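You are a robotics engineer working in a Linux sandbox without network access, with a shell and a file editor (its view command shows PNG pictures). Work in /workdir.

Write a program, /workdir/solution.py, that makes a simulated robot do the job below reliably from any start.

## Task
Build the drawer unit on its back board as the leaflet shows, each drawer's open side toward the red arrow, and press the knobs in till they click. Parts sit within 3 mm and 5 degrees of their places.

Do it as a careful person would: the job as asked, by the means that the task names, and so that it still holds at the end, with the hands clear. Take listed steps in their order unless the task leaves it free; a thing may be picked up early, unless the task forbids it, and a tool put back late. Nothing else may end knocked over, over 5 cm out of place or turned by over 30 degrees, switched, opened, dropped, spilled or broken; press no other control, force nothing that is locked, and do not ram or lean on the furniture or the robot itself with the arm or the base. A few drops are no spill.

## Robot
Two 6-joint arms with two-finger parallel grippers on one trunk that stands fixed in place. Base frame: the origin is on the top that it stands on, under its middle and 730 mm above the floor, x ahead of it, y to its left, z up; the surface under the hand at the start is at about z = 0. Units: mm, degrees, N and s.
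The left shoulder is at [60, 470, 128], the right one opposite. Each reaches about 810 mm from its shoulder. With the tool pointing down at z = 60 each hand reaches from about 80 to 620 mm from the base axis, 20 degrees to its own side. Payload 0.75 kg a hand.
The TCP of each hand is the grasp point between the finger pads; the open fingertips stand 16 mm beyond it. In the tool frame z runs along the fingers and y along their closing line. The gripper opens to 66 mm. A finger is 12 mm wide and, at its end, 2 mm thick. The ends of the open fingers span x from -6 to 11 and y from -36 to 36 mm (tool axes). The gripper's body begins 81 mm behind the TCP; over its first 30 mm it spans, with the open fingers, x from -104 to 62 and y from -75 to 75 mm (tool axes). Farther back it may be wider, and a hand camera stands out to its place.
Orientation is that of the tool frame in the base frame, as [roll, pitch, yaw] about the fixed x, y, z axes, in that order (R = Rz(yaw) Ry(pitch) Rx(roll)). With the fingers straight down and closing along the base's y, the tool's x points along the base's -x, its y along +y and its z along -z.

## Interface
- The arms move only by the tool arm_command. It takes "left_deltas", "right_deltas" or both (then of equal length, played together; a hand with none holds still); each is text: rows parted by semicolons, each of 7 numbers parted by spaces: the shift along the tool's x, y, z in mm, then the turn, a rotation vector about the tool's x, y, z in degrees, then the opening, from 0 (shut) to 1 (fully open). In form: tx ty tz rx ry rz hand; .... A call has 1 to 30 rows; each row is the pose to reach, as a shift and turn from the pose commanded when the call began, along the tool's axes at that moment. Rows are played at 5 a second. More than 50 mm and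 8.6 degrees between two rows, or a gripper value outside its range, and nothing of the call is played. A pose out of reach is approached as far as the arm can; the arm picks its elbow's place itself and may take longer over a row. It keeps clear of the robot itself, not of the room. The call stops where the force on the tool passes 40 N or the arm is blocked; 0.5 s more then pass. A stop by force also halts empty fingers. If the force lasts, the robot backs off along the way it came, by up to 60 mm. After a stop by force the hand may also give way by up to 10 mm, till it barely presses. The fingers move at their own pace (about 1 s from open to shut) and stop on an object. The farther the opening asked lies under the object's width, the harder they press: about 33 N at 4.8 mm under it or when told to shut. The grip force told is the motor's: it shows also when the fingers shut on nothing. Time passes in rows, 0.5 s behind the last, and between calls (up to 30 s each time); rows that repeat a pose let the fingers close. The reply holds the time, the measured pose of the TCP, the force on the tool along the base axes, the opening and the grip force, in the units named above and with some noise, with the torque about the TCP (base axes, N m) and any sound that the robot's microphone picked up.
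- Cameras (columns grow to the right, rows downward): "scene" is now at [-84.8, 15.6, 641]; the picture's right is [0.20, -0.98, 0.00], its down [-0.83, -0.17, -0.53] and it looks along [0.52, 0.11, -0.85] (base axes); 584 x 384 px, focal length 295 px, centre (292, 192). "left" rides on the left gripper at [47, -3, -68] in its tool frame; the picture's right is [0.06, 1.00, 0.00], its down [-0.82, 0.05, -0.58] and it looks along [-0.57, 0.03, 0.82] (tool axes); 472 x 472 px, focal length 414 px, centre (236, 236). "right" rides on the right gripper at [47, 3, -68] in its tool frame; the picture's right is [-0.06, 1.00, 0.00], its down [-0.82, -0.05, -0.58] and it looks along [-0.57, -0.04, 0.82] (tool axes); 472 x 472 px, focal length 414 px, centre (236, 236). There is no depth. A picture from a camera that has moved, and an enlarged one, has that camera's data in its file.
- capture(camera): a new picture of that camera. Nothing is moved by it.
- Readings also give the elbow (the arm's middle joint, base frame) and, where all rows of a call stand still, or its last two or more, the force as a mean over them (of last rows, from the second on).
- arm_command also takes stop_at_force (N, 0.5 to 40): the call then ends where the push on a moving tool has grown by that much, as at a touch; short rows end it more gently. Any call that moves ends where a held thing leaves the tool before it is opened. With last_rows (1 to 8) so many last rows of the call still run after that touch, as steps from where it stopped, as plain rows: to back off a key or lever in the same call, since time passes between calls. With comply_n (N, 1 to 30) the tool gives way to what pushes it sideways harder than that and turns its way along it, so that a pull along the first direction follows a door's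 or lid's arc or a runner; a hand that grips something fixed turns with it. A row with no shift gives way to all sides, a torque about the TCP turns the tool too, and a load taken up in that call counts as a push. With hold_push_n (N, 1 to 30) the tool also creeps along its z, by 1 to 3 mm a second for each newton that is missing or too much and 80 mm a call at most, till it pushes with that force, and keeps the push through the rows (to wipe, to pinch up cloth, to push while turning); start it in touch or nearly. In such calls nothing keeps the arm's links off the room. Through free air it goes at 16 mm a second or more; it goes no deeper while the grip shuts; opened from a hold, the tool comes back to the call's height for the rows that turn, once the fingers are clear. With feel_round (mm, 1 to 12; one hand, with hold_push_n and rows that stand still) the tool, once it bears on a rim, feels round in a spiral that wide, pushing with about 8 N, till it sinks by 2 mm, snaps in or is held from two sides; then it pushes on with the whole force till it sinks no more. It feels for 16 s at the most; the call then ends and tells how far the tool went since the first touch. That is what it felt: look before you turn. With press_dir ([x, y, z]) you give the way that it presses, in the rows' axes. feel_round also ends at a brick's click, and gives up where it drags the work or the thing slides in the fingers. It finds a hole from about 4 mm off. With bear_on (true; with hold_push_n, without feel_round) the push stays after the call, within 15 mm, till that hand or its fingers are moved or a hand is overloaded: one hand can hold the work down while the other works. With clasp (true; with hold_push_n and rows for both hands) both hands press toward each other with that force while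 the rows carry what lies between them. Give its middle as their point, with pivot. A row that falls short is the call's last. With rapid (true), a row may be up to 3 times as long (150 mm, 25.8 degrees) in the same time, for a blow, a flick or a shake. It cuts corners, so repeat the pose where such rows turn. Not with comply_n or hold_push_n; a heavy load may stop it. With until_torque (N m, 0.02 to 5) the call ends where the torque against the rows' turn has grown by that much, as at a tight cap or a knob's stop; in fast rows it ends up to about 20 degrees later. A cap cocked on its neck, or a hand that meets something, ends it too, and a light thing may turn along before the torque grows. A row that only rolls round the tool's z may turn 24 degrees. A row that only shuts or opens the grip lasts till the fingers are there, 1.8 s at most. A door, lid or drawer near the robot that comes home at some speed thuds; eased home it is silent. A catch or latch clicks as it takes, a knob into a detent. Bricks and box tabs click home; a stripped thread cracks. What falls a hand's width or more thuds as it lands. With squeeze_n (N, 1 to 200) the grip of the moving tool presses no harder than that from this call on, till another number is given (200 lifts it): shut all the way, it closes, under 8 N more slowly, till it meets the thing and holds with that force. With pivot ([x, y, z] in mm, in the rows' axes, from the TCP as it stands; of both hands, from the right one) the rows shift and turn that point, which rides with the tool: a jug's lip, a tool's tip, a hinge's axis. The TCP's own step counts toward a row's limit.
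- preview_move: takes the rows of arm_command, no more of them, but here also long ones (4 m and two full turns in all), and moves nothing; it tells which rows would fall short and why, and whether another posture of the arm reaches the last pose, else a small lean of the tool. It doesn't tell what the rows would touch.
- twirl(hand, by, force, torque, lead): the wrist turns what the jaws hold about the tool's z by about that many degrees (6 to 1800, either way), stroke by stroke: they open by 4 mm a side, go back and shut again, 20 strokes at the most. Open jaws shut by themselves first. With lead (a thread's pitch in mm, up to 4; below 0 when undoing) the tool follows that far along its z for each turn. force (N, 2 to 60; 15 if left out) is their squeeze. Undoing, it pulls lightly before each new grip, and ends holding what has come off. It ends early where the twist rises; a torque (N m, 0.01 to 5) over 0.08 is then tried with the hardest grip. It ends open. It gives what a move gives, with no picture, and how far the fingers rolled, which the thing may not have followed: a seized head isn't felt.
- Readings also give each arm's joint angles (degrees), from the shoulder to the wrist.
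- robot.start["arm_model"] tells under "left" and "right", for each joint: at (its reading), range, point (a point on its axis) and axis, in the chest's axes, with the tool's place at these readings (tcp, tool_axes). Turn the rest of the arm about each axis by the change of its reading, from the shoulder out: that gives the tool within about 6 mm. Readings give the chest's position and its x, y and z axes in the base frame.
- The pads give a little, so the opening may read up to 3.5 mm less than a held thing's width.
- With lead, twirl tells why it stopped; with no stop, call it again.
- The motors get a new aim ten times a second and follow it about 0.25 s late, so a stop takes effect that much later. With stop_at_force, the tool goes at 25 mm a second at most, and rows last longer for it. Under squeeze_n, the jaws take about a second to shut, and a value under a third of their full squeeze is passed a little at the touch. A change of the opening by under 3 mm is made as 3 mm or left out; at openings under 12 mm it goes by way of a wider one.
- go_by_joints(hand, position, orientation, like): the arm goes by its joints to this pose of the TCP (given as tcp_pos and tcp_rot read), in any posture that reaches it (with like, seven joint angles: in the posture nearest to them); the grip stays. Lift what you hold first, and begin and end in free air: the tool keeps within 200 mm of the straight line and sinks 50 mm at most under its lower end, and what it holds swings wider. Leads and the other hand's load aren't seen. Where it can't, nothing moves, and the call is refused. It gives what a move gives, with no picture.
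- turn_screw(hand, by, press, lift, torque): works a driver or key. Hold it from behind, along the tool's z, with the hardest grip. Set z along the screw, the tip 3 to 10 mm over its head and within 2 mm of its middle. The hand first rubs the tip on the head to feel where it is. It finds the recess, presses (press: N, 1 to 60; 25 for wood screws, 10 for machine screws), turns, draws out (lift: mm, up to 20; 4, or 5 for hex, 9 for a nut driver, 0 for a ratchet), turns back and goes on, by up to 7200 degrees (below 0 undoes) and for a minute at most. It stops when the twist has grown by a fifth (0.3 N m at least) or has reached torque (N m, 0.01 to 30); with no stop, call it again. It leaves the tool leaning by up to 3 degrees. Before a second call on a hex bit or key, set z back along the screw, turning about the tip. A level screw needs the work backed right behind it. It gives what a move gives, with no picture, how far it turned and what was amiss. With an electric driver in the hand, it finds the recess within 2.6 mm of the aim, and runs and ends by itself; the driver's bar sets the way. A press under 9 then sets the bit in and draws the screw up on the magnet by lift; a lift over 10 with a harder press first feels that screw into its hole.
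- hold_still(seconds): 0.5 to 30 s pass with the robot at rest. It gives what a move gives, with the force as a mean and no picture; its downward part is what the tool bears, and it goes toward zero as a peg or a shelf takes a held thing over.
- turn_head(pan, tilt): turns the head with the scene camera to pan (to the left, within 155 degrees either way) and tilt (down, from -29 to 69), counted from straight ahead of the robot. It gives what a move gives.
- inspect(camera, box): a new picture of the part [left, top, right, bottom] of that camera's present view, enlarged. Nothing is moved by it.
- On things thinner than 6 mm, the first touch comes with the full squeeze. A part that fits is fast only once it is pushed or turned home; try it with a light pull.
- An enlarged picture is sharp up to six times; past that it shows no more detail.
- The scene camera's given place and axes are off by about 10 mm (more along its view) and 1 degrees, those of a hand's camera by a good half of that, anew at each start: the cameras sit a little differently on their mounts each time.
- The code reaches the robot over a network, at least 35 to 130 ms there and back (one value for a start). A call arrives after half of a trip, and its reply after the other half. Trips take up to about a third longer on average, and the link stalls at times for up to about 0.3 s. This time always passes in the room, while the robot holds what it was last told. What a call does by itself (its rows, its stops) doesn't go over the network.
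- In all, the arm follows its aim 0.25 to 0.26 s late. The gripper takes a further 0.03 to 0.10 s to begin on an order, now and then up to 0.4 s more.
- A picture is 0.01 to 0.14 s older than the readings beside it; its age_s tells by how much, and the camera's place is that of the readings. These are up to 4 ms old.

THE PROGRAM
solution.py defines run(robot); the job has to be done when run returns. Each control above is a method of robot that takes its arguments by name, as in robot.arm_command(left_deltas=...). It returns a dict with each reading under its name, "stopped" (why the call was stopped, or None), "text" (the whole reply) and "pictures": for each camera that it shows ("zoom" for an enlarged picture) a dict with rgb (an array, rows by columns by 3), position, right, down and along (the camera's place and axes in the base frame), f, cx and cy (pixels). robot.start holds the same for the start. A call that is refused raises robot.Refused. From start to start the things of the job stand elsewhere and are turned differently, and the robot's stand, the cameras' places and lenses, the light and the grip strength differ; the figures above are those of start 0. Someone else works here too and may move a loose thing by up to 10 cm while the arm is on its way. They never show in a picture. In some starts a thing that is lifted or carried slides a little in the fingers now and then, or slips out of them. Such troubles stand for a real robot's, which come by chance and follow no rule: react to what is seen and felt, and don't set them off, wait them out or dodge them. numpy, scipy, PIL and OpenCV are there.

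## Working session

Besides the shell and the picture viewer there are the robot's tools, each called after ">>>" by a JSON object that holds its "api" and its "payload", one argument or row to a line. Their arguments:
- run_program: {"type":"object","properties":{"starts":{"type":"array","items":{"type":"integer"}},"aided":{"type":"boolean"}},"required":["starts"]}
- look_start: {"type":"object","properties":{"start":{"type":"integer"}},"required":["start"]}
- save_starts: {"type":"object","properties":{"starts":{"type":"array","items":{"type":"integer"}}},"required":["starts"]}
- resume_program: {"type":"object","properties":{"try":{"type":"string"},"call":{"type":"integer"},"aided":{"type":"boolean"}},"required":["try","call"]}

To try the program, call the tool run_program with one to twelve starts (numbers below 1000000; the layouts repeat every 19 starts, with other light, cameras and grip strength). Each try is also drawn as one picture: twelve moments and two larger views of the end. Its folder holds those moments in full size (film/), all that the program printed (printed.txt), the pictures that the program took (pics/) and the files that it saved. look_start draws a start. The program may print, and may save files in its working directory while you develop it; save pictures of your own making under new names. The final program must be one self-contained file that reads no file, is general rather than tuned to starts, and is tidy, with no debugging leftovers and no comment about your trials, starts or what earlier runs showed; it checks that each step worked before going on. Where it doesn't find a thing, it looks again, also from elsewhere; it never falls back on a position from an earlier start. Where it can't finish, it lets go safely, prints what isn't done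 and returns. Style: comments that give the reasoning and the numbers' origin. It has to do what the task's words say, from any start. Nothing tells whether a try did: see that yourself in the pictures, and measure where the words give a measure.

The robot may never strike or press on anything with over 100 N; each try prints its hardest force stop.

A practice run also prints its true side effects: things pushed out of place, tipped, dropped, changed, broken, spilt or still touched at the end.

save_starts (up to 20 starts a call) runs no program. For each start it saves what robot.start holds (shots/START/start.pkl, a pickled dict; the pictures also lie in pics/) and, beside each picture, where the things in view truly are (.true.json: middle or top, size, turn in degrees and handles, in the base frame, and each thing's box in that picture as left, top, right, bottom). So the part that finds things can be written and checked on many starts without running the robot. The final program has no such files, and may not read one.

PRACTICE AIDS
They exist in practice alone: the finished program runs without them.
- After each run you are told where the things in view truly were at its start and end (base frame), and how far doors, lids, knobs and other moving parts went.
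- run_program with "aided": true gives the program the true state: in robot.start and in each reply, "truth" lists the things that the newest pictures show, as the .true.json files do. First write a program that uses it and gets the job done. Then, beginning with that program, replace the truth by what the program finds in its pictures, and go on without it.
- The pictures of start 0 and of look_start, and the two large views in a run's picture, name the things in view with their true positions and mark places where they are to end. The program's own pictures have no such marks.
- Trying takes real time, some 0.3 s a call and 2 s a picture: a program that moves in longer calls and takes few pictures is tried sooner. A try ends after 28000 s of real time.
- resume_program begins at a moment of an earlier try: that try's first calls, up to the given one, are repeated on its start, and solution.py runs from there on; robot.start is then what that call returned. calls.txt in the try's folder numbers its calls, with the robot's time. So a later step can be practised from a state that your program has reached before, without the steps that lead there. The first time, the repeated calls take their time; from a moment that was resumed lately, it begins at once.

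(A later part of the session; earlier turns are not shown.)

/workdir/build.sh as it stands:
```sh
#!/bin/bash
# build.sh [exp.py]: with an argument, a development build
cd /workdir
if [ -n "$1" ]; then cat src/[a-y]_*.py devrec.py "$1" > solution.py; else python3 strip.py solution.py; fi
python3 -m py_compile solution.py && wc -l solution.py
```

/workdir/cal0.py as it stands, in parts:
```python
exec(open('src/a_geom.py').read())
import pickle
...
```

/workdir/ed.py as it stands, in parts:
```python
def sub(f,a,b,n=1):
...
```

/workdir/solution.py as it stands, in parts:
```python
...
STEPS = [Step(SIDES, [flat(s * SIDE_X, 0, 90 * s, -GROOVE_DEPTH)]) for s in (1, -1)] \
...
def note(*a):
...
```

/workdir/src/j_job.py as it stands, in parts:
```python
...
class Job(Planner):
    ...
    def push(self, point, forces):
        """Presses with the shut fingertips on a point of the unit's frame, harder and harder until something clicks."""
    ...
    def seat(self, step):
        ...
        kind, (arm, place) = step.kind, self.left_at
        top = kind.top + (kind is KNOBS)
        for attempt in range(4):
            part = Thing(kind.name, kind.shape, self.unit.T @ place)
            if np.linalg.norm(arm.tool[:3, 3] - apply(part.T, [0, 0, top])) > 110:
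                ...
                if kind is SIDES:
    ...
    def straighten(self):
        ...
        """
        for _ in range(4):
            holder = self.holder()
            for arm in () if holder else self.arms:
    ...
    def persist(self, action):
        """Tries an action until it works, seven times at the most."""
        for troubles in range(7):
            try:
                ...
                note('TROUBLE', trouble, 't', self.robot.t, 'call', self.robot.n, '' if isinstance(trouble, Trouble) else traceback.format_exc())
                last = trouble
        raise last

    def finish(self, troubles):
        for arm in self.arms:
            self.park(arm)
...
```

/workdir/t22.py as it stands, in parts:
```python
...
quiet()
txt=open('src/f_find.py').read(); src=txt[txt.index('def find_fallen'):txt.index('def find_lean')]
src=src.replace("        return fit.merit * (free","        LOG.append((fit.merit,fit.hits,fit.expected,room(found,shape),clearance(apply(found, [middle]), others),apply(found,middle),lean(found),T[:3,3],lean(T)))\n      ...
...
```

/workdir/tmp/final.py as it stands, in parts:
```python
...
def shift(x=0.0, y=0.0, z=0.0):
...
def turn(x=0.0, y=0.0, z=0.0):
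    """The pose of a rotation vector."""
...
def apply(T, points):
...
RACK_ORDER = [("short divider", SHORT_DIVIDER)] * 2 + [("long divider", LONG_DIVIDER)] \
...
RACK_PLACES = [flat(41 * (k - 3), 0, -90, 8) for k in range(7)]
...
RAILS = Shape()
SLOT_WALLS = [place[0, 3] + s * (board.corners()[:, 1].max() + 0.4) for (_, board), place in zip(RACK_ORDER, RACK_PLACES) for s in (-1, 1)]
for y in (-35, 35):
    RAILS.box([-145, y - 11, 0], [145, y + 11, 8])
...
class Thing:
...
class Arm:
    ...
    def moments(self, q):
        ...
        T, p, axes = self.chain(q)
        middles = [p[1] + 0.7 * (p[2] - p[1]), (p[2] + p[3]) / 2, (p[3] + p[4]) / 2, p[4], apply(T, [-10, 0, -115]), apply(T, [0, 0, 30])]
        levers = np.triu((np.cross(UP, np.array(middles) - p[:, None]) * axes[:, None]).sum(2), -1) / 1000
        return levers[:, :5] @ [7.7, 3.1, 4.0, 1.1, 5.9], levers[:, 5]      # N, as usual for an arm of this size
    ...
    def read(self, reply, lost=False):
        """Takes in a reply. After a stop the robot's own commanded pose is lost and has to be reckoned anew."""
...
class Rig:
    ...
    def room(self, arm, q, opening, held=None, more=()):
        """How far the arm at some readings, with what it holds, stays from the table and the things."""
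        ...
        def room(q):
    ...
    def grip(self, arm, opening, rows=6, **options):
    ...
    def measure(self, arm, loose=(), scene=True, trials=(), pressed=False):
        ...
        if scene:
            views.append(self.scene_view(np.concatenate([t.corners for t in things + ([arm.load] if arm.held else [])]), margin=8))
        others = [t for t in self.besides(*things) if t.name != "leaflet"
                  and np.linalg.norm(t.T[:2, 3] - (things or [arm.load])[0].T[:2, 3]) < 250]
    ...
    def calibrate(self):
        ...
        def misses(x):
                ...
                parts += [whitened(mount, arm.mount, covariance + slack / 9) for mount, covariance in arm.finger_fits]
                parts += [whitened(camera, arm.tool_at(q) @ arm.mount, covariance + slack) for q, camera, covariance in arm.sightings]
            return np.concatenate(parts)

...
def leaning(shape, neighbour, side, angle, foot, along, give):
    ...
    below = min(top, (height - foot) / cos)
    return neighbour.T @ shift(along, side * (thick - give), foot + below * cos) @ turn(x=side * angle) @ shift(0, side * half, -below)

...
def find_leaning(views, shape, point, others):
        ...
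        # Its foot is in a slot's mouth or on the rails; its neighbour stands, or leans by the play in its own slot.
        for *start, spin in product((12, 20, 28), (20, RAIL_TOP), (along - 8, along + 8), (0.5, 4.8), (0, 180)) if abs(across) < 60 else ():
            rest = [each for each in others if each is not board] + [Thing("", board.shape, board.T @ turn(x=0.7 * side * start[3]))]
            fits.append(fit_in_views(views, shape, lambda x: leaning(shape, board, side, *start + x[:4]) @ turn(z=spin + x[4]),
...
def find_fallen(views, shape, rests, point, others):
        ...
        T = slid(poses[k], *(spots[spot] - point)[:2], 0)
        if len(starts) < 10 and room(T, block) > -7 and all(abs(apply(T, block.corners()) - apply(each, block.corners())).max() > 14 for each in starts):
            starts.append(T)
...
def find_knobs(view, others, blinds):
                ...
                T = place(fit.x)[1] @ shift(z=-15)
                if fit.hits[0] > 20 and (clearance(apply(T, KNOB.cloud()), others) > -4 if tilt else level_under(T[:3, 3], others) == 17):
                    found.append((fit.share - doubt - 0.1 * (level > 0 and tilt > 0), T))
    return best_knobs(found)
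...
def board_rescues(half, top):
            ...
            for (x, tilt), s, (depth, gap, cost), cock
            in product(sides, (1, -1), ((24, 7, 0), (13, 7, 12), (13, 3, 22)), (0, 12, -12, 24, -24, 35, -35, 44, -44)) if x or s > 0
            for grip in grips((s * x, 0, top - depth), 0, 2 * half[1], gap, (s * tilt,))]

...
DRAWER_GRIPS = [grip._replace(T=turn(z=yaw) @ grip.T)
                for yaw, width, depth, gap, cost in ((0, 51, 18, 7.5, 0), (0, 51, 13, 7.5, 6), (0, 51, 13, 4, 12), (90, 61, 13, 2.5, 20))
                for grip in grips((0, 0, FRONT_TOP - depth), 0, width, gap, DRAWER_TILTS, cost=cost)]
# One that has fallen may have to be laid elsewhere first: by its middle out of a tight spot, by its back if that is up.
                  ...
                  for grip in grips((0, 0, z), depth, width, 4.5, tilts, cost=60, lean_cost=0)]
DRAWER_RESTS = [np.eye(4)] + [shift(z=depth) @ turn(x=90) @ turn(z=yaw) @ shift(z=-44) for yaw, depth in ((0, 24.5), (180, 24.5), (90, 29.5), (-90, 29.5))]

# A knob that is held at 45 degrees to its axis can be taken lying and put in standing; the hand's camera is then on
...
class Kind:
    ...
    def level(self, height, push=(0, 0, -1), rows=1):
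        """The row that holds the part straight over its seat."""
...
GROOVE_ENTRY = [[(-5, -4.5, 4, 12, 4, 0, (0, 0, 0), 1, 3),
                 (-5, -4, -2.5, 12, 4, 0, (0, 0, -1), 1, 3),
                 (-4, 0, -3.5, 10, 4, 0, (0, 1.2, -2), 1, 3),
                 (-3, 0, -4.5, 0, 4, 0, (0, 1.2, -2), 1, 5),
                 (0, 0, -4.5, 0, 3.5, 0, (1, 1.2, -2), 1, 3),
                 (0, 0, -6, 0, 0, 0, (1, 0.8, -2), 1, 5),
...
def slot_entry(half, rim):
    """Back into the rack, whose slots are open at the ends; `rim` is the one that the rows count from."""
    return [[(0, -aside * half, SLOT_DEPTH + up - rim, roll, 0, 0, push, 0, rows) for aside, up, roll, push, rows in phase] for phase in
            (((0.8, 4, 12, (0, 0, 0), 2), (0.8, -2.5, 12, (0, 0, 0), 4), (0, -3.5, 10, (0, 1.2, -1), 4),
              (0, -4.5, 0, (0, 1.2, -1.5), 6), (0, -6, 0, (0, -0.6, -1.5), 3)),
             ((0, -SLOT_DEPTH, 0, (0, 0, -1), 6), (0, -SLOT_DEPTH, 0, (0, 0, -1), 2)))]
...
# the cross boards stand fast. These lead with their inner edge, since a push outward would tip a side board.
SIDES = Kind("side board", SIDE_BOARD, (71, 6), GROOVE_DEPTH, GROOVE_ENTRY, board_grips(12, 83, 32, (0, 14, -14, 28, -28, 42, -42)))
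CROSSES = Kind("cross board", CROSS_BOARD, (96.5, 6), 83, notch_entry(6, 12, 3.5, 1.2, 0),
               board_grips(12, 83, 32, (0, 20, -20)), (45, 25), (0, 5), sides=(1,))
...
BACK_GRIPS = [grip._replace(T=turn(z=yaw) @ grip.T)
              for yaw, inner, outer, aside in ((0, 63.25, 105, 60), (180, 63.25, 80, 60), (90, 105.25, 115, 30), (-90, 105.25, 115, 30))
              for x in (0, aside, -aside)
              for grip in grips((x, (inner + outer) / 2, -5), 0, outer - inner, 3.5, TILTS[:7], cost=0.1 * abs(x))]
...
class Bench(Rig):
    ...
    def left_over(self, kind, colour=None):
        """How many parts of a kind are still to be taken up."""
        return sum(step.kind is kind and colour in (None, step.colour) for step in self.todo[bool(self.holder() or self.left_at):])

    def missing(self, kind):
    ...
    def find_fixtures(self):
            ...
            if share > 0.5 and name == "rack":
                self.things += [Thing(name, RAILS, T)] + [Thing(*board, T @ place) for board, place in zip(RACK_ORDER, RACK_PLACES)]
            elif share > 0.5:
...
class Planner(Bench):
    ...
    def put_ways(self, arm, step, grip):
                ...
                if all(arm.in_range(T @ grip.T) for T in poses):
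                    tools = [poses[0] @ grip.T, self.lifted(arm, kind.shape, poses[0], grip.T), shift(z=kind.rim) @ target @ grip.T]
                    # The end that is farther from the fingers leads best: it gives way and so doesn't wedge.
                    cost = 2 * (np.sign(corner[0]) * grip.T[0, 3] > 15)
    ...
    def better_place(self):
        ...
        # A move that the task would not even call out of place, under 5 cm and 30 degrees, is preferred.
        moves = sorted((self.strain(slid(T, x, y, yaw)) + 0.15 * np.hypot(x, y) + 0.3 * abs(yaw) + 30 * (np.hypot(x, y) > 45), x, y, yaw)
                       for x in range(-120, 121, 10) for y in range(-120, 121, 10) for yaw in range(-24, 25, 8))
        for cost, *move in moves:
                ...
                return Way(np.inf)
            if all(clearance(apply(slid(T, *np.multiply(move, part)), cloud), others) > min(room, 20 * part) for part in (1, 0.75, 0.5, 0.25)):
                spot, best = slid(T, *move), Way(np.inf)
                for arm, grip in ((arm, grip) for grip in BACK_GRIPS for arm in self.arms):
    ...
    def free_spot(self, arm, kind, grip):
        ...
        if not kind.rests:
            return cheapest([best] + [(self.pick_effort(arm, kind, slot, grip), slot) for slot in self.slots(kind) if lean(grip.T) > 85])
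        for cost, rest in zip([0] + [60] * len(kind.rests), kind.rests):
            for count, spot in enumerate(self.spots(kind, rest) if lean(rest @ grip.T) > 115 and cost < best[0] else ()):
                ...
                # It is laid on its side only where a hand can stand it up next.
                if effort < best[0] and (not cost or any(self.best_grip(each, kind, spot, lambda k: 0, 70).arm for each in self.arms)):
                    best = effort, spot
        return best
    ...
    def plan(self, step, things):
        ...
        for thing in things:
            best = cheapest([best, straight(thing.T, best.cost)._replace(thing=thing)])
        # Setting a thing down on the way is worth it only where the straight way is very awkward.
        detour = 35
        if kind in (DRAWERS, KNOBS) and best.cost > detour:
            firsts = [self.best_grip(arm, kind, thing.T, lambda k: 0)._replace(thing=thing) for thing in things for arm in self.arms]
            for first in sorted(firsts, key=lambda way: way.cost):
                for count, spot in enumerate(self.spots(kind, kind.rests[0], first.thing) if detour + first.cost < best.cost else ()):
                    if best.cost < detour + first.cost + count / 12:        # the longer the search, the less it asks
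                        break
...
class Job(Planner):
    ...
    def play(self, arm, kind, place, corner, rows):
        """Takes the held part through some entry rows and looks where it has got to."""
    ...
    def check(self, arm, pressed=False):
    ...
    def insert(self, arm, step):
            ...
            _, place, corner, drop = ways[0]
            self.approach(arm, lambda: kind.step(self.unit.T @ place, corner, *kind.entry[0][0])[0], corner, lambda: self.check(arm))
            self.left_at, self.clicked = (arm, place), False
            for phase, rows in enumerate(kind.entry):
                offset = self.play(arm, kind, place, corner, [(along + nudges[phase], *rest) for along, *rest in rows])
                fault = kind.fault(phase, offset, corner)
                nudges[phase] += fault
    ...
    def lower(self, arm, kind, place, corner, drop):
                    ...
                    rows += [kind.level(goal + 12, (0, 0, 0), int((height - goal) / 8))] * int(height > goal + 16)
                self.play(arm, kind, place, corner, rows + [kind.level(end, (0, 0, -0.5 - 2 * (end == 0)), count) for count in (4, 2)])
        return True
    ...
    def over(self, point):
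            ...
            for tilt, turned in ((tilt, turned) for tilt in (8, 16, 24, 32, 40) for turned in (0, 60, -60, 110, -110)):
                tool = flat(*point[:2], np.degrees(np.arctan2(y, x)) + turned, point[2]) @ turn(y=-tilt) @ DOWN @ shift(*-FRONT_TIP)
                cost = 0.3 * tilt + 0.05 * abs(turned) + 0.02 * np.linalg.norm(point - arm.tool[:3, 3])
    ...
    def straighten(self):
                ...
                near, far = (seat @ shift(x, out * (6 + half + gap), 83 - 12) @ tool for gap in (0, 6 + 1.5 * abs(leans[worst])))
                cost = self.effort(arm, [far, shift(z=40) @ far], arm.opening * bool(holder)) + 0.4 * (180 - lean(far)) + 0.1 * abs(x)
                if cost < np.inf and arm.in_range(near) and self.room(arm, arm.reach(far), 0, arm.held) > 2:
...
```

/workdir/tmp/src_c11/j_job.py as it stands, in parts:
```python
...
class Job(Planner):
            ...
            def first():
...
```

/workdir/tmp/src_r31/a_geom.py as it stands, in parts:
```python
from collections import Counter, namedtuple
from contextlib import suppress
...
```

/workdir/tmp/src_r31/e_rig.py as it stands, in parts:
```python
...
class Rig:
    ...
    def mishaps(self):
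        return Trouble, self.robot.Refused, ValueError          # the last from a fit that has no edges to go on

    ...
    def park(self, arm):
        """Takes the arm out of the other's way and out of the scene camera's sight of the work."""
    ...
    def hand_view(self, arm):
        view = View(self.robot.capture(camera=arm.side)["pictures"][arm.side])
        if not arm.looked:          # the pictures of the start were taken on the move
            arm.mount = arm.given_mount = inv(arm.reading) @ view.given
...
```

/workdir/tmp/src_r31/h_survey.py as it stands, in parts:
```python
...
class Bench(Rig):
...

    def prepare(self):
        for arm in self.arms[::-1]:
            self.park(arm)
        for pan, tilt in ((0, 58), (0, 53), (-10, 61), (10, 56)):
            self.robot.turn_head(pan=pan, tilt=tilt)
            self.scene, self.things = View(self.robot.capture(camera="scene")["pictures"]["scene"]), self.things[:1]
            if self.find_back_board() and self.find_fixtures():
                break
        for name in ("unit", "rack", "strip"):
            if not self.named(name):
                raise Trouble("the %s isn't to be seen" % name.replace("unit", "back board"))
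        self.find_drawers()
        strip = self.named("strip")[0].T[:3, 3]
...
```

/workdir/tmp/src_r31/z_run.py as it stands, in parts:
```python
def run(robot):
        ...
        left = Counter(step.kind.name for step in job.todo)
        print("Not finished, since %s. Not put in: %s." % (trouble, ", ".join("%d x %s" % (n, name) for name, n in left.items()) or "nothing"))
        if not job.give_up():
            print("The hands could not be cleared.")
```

```bash
cd /workdir && cp -r src tmp/src_c15a && python3 - <<'EOF'
from ed import sub
W=[
('b_shapes.py',"max() + 0.4) for (_, board), place in zip(RACK_ORDER, RACK_PLACES) for s in (-1, 1)]","max() + 0.4)\n              for (_, board), place in zip(RACK_ORDER, RACK_PLACES) for s in (-1, 1)]"),
('d_arm.py',"(p[3] + p[4]) / 2, p[4], apply(T, [-10","(p[3] + p[4]) / 2, p[4],\n                   apply(T, [-10"),
('e_rig.py',"([arm.load] if arm.held else [])]), margin=8))","([arm.load] if arm.held else [])]),\n                                         margin=8))"),
('e_rig.py',"covariance + slack) for q, camera, covariance","covariance + slack)\n                          for q, camera, covariance"),
('f_find.py',"foot + below * cos) @ turn(x=side * angle) @ shift","foot + below * cos) @ turn(x=side * angle) \\\n        @ shift"),
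('f_find.py',"(along - 8, along + 8), (0.5, 4.8), (0, 180)) if abs","(along - 8, along + 8),\n                                    (0.5, 4.8), (0, 180)) if abs"),
('f_find.py',"if each is not board] + [Thing(","if each is not board] \\\n                + [Thing("),
('f_find.py',"room(T, block) > -7 and all(","room(T, block) > -7 \\\n                and all("),
('f_find.py',"others) > -4 if tilt else level_under","others) > -4 if tilt\n                                         else level_under"),
('g_kinds.py',"(13, 3, 22)), (0, 12, -12, 24, -24, 35, -35, 44, -44)) if x or s > 0","(13, 3, 22)), (0, 12, -12, 24, -24, 35, -35, 44, -44))\n            if x or s > 0"),
('g_kinds.py',"for yaw, width, depth, gap, cost in ((0, 51, 18","for yaw, width, depth, gap, cost\n                in ((0, 51, 18"),
('g_kinds.py',"@ shift(z=-44) for yaw, depth","@ shift(z=-44)\n                              for yaw, depth"),
('g_kinds.py',"push, 0, rows) for aside, up, roll, push, rows in phase] for phase in\n","push, 0, rows) for aside, up, roll, push, rows in phase]\n            for phase in\n"),
('g_kinds.py',"GROOVE_DEPTH, GROOVE_ENTRY, board_grips","GROOVE_DEPTH, GROOVE_ENTRY,\n             board_grips"),
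('g_kinds.py',"for yaw, inner, outer, aside in ((0, 63.25","for yaw, inner, outer, aside\n              in ((0, 63.25"),
('h_survey.py',"step.colour) for step in self.todo[bool","step.colour)\n                   for step in self.todo[bool"),
('h_survey.py',"[Thing(name, RAILS, T)] + [Thing(*board","[Thing(name, RAILS, T)] \\\n                    + [Thing(*board"),
('i_plan.py',"poses[0], grip.T), shift(z=kind.rim)","poses[0], grip.T),\n                             shift(z=kind.rim)"),
('i_plan.py',"0.3 * abs(yaw) + 30 * (np.hypot","0.3 * abs(yaw)\n                        + 30 * (np.hypot"),
('i_plan.py',"min(room, 20 * part) for part in","min(room, 20 * part)\n                   for part in"),
('i_plan.py',"grip), slot) for slot in self.slots","grip), slot)\n                                      for slot in self.slots"),
('i_plan.py',"lambda k: 0, 70).arm for each in self.arms)):","lambda k: 0, 70).arm\n                                                         for each in self.arms)):"),
('i_plan.py',"_replace(thing=thing) for thing in things for arm in self.arms]","_replace(thing=thing)\n                      for thing in things for arm in self.arms]"),
('i_plan.py',"first.thing) if detour + first.cost < best.cost else ()):","first.thing)\n                                             if detour + first.cost < best.cost else ()):"),
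('j_job.py',"*kind.entry[0][0])[0], corner, lambda: self.check(arm))","*kind.entry[0][0])[0], corner,\n                          lambda: self.check(arm))"),
('j_job.py',"self.play(arm, kind, place, corner, rows + [kind.level(end","self.play(arm, kind, place, corner,\n                          rows + [kind.level(end"),
('j_job.py',"+ turned, point[2]) @ turn(y=-tilt)","+ turned, point[2]) \\\n                    @ turn(y=-tilt)"),
('j_job.py',"arm.opening * bool(holder)) + 0.4 * (180","arm.opening * bool(holder)) \\\n                    + 0.4 * (180"),
]
for f,a,b in W: sub(f,a,b)
EOF
python3 strip.py tmp/final2.py && python3 - <<'EOF'
import ast
print(ast.dump(ast.parse(open('/workdir/tmp/final.py').read()))==ast.dump(ast.parse(open('/workdir/tmp/final2.py').read())))
EOF
python3 lint.py tmp/final2.py
```

```text
True
unused def run
unused local seat attempt 2438
unused local finish troubles 2562
lines 2593 over 130: [(2591, 143)]
```

```bash
cd /workdir && python3 - <<'EOF'
from ed import sub, between
sub('a_geom.py','from collections import Counter','''"""Builds the drawer unit on its back board, in the order of its leaflet.

The kit's parts are modelled by their edges, and found by laying these on the edges in the pictures. The arms' readings
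are off by millimetres and degrees, so the arms are first calibrated on the things that the scene camera has found, and
before each grip and each entry the hand's camera measures the part and its place anew. The parts have half a millimetre
of play: each is leant, dipped in with one corner and righted along the walls, while the soft joints give the push.

Each part is looked at in its place before the next is taken, and a knob counts only once it has clicked. After any
trouble the hands are freed, all that may have moved is looked for again, and the step is tried anew.
"""
from collections import Counter''')
sub('e_rig.py',"        return Trouble, self.robot.Refused, ValueError          # the last from a fit that has no edges to go on",
 "        return Trouble, self.robot.Refused, ValueError, cv2.error       # the last two from a fit that has nothing to go on")
sub('e_rig.py',"# the pictures of the start were taken on the move","# robot.start's pictures are taken while the arm still moves")
sub('j_job.py',"        for attempt in range(4):\n            part = Thing(kind.name","        for _ in range(4):\n            part = Thing(kind.name")
sub('j_job.py','''        """Tries an action until it works, seven times at the most."""
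        for troubles in range(7):''','''        """Tries an action until it works, ten times at the most; it is told how many troubles it has had."""
        for troubles in range(10):''')
sub('j_job.py',"                last = trouble\n",'                print("Trouble at step %d of %d: %s." % (len(self.done) + 1, len(STEPS) + 1, trouble))\n                last = trouble\n')
sub('j_job.py',"    def finish(self, troubles):\n","    def finish(self, _):\n        \"\"\"Takes the hands away, and sees that the unit still stands square.\"\"\"\n")
sub('h_survey.py','''    def prepare(self):
        for arm in self.arms[::-1]:
            self.park(arm)
''','''    def prepare(self):
        try:
            self.first_look()
        except self.mishaps:        # something may have been moved meanwhile
            self.first_look()

    def first_look(self):
        """Finds the things with the scene camera, and calibrates the arms on them."""
        for arm in self.arms[::-1]:
            arm.sightings = []
            self.park(arm)
''')
sub('z_run.py','''        print("Not finished, since %s. Not put in: %s." % (trouble, ", ".join("%d x %s" % (n, name) for name, n in left.items()) or "nothing"))
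''','''        print("Not finished, since %s." % trouble)
        print("Not put in: %s." % (", ".join("%d x %s" % (n, name) for name, n in left.items()) or "nothing"))
''')
EOF
./build.sh && python3 lint.py solution.py && head -25 solution.py && tail -62 solution.py && grep -n "#" solution.py | wc -l
```

```text
2614 solution.py
unused def run
lines 2614 over 130: []
"""Builds the drawer unit on its back board, in the order of its leaflet.

The kit's parts are modelled by their edges, and found by laying these on the edges in the pictures. The arms' readings
are off by millimetres and degrees, so the arms are first calibrated on the things that the scene camera has found, and
before each grip and each entry the hand's camera measures the part and its place anew. The parts have half a millimetre
of play: each is leant, dipped in with one corner and righted along the walls, while the soft joints give the push.

Each part is looked at in its place before the next is taken, and a knob counts only once it has clicked. After any
trouble the hands are freed, all that may have moved is looked for again, and the step is tried anew.
"""
from collections import Counter, namedtuple
from contextlib import suppress
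from functools import lru_cache
from itertools import product

import numpy as np
import cv2
from scipy.ndimage import gaussian_filter1d
from scipy.optimize import least_squares
from scipy.spatial.transform import Rotation

# ---------------------------------------------------------------- poses
# A pose is a 4 x 4 matrix; lengths are in mm, angles in degrees.


        """Puts in the part that is due, going on from wherever the last trouble left it."""
        arm = self.holder()
        if arm and (troubles > 1 or self.taken.spot is not None):       # it goes better with a fresh hold
            self.mistrust[arm.side, id(self.taken.grip)] += 15
            self.set_down(arm)
        if not self.left_at:
            if not self.holder():
                if not self.done:
                    self.draw_near()
                if len(self.done) > 4 and not troubles and max(abs(wall.lean) for wall in self.walls) > 3:
                    self.straighten()
                self.fetch()
            self.insert(self.holder(), self.todo[0])
        self.seat(self.todo[0])

    def persist(self, action):
        """Tries an action until it works, ten times at the most; it is told how many troubles it has had."""
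        for troubles in range(10):
            try:
                if troubles:
                    self.free_hands()
                    self.survey()
                return action(troubles)
            except self.mishaps as trouble:
                print("Trouble at step %d of %d: %s." % (len(self.done) + 1, len(STEPS) + 1, trouble))
                last = trouble
        raise last

    def finish(self, _):
        """Takes the hands away, and sees that the unit still stands square."""
        for arm in self.arms:
            self.park(arm)
        self.find_unit()
        self.straighten()

    def give_up(self):
        """Sets down what is held and takes the hands away; gives whether that worked."""
        for _ in range(3):
            with suppress(*self.mishaps):
                self.free_hands()
                if self.holder():
                    self.set_down(self.holder(), for_good=True)
                for arm in self.arms:
                    self.park(arm)
                return True
        return False


def run(robot):
    job = Job(robot)
    try:
        job.prepare()
        while job.todo:
            job.persist(job.next_step)
        job.persist(job.finish)
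        print("The drawer unit is built.")
    except job.mishaps as trouble:
        left = Counter(step.kind.name for step in job.todo)
        print("Not finished, since %s." % trouble)
        print("Not put in: %s." % (", ".join("%d x %s" % (n, name) for name, n in left.items()) or "nothing"))
        if not job.give_up():
            print("The hands could not be cleared.")
160
```

```bash
cd /workdir && python3 - <<'EOF'
from ed import sub
sub('j_job.py','print("Trouble at step %d of %d: %s." % (len(self.done) + 1, len(STEPS) + 1, trouble))','print("Trouble, with %d of %d parts in: %s." % (len(self.done), len(STEPS), trouble))')
EOF
./build.sh && python3 lint.py solution.py && grep -c "note(\|pickle\|open(" solution.py; rm -rf tmp/src_r32; cp -r src tmp/src_r32; cp solution.py tmp/solution_r32.py
```

```text
2614 solution.py
unused def run
lines 2614 over 130: []
0
```

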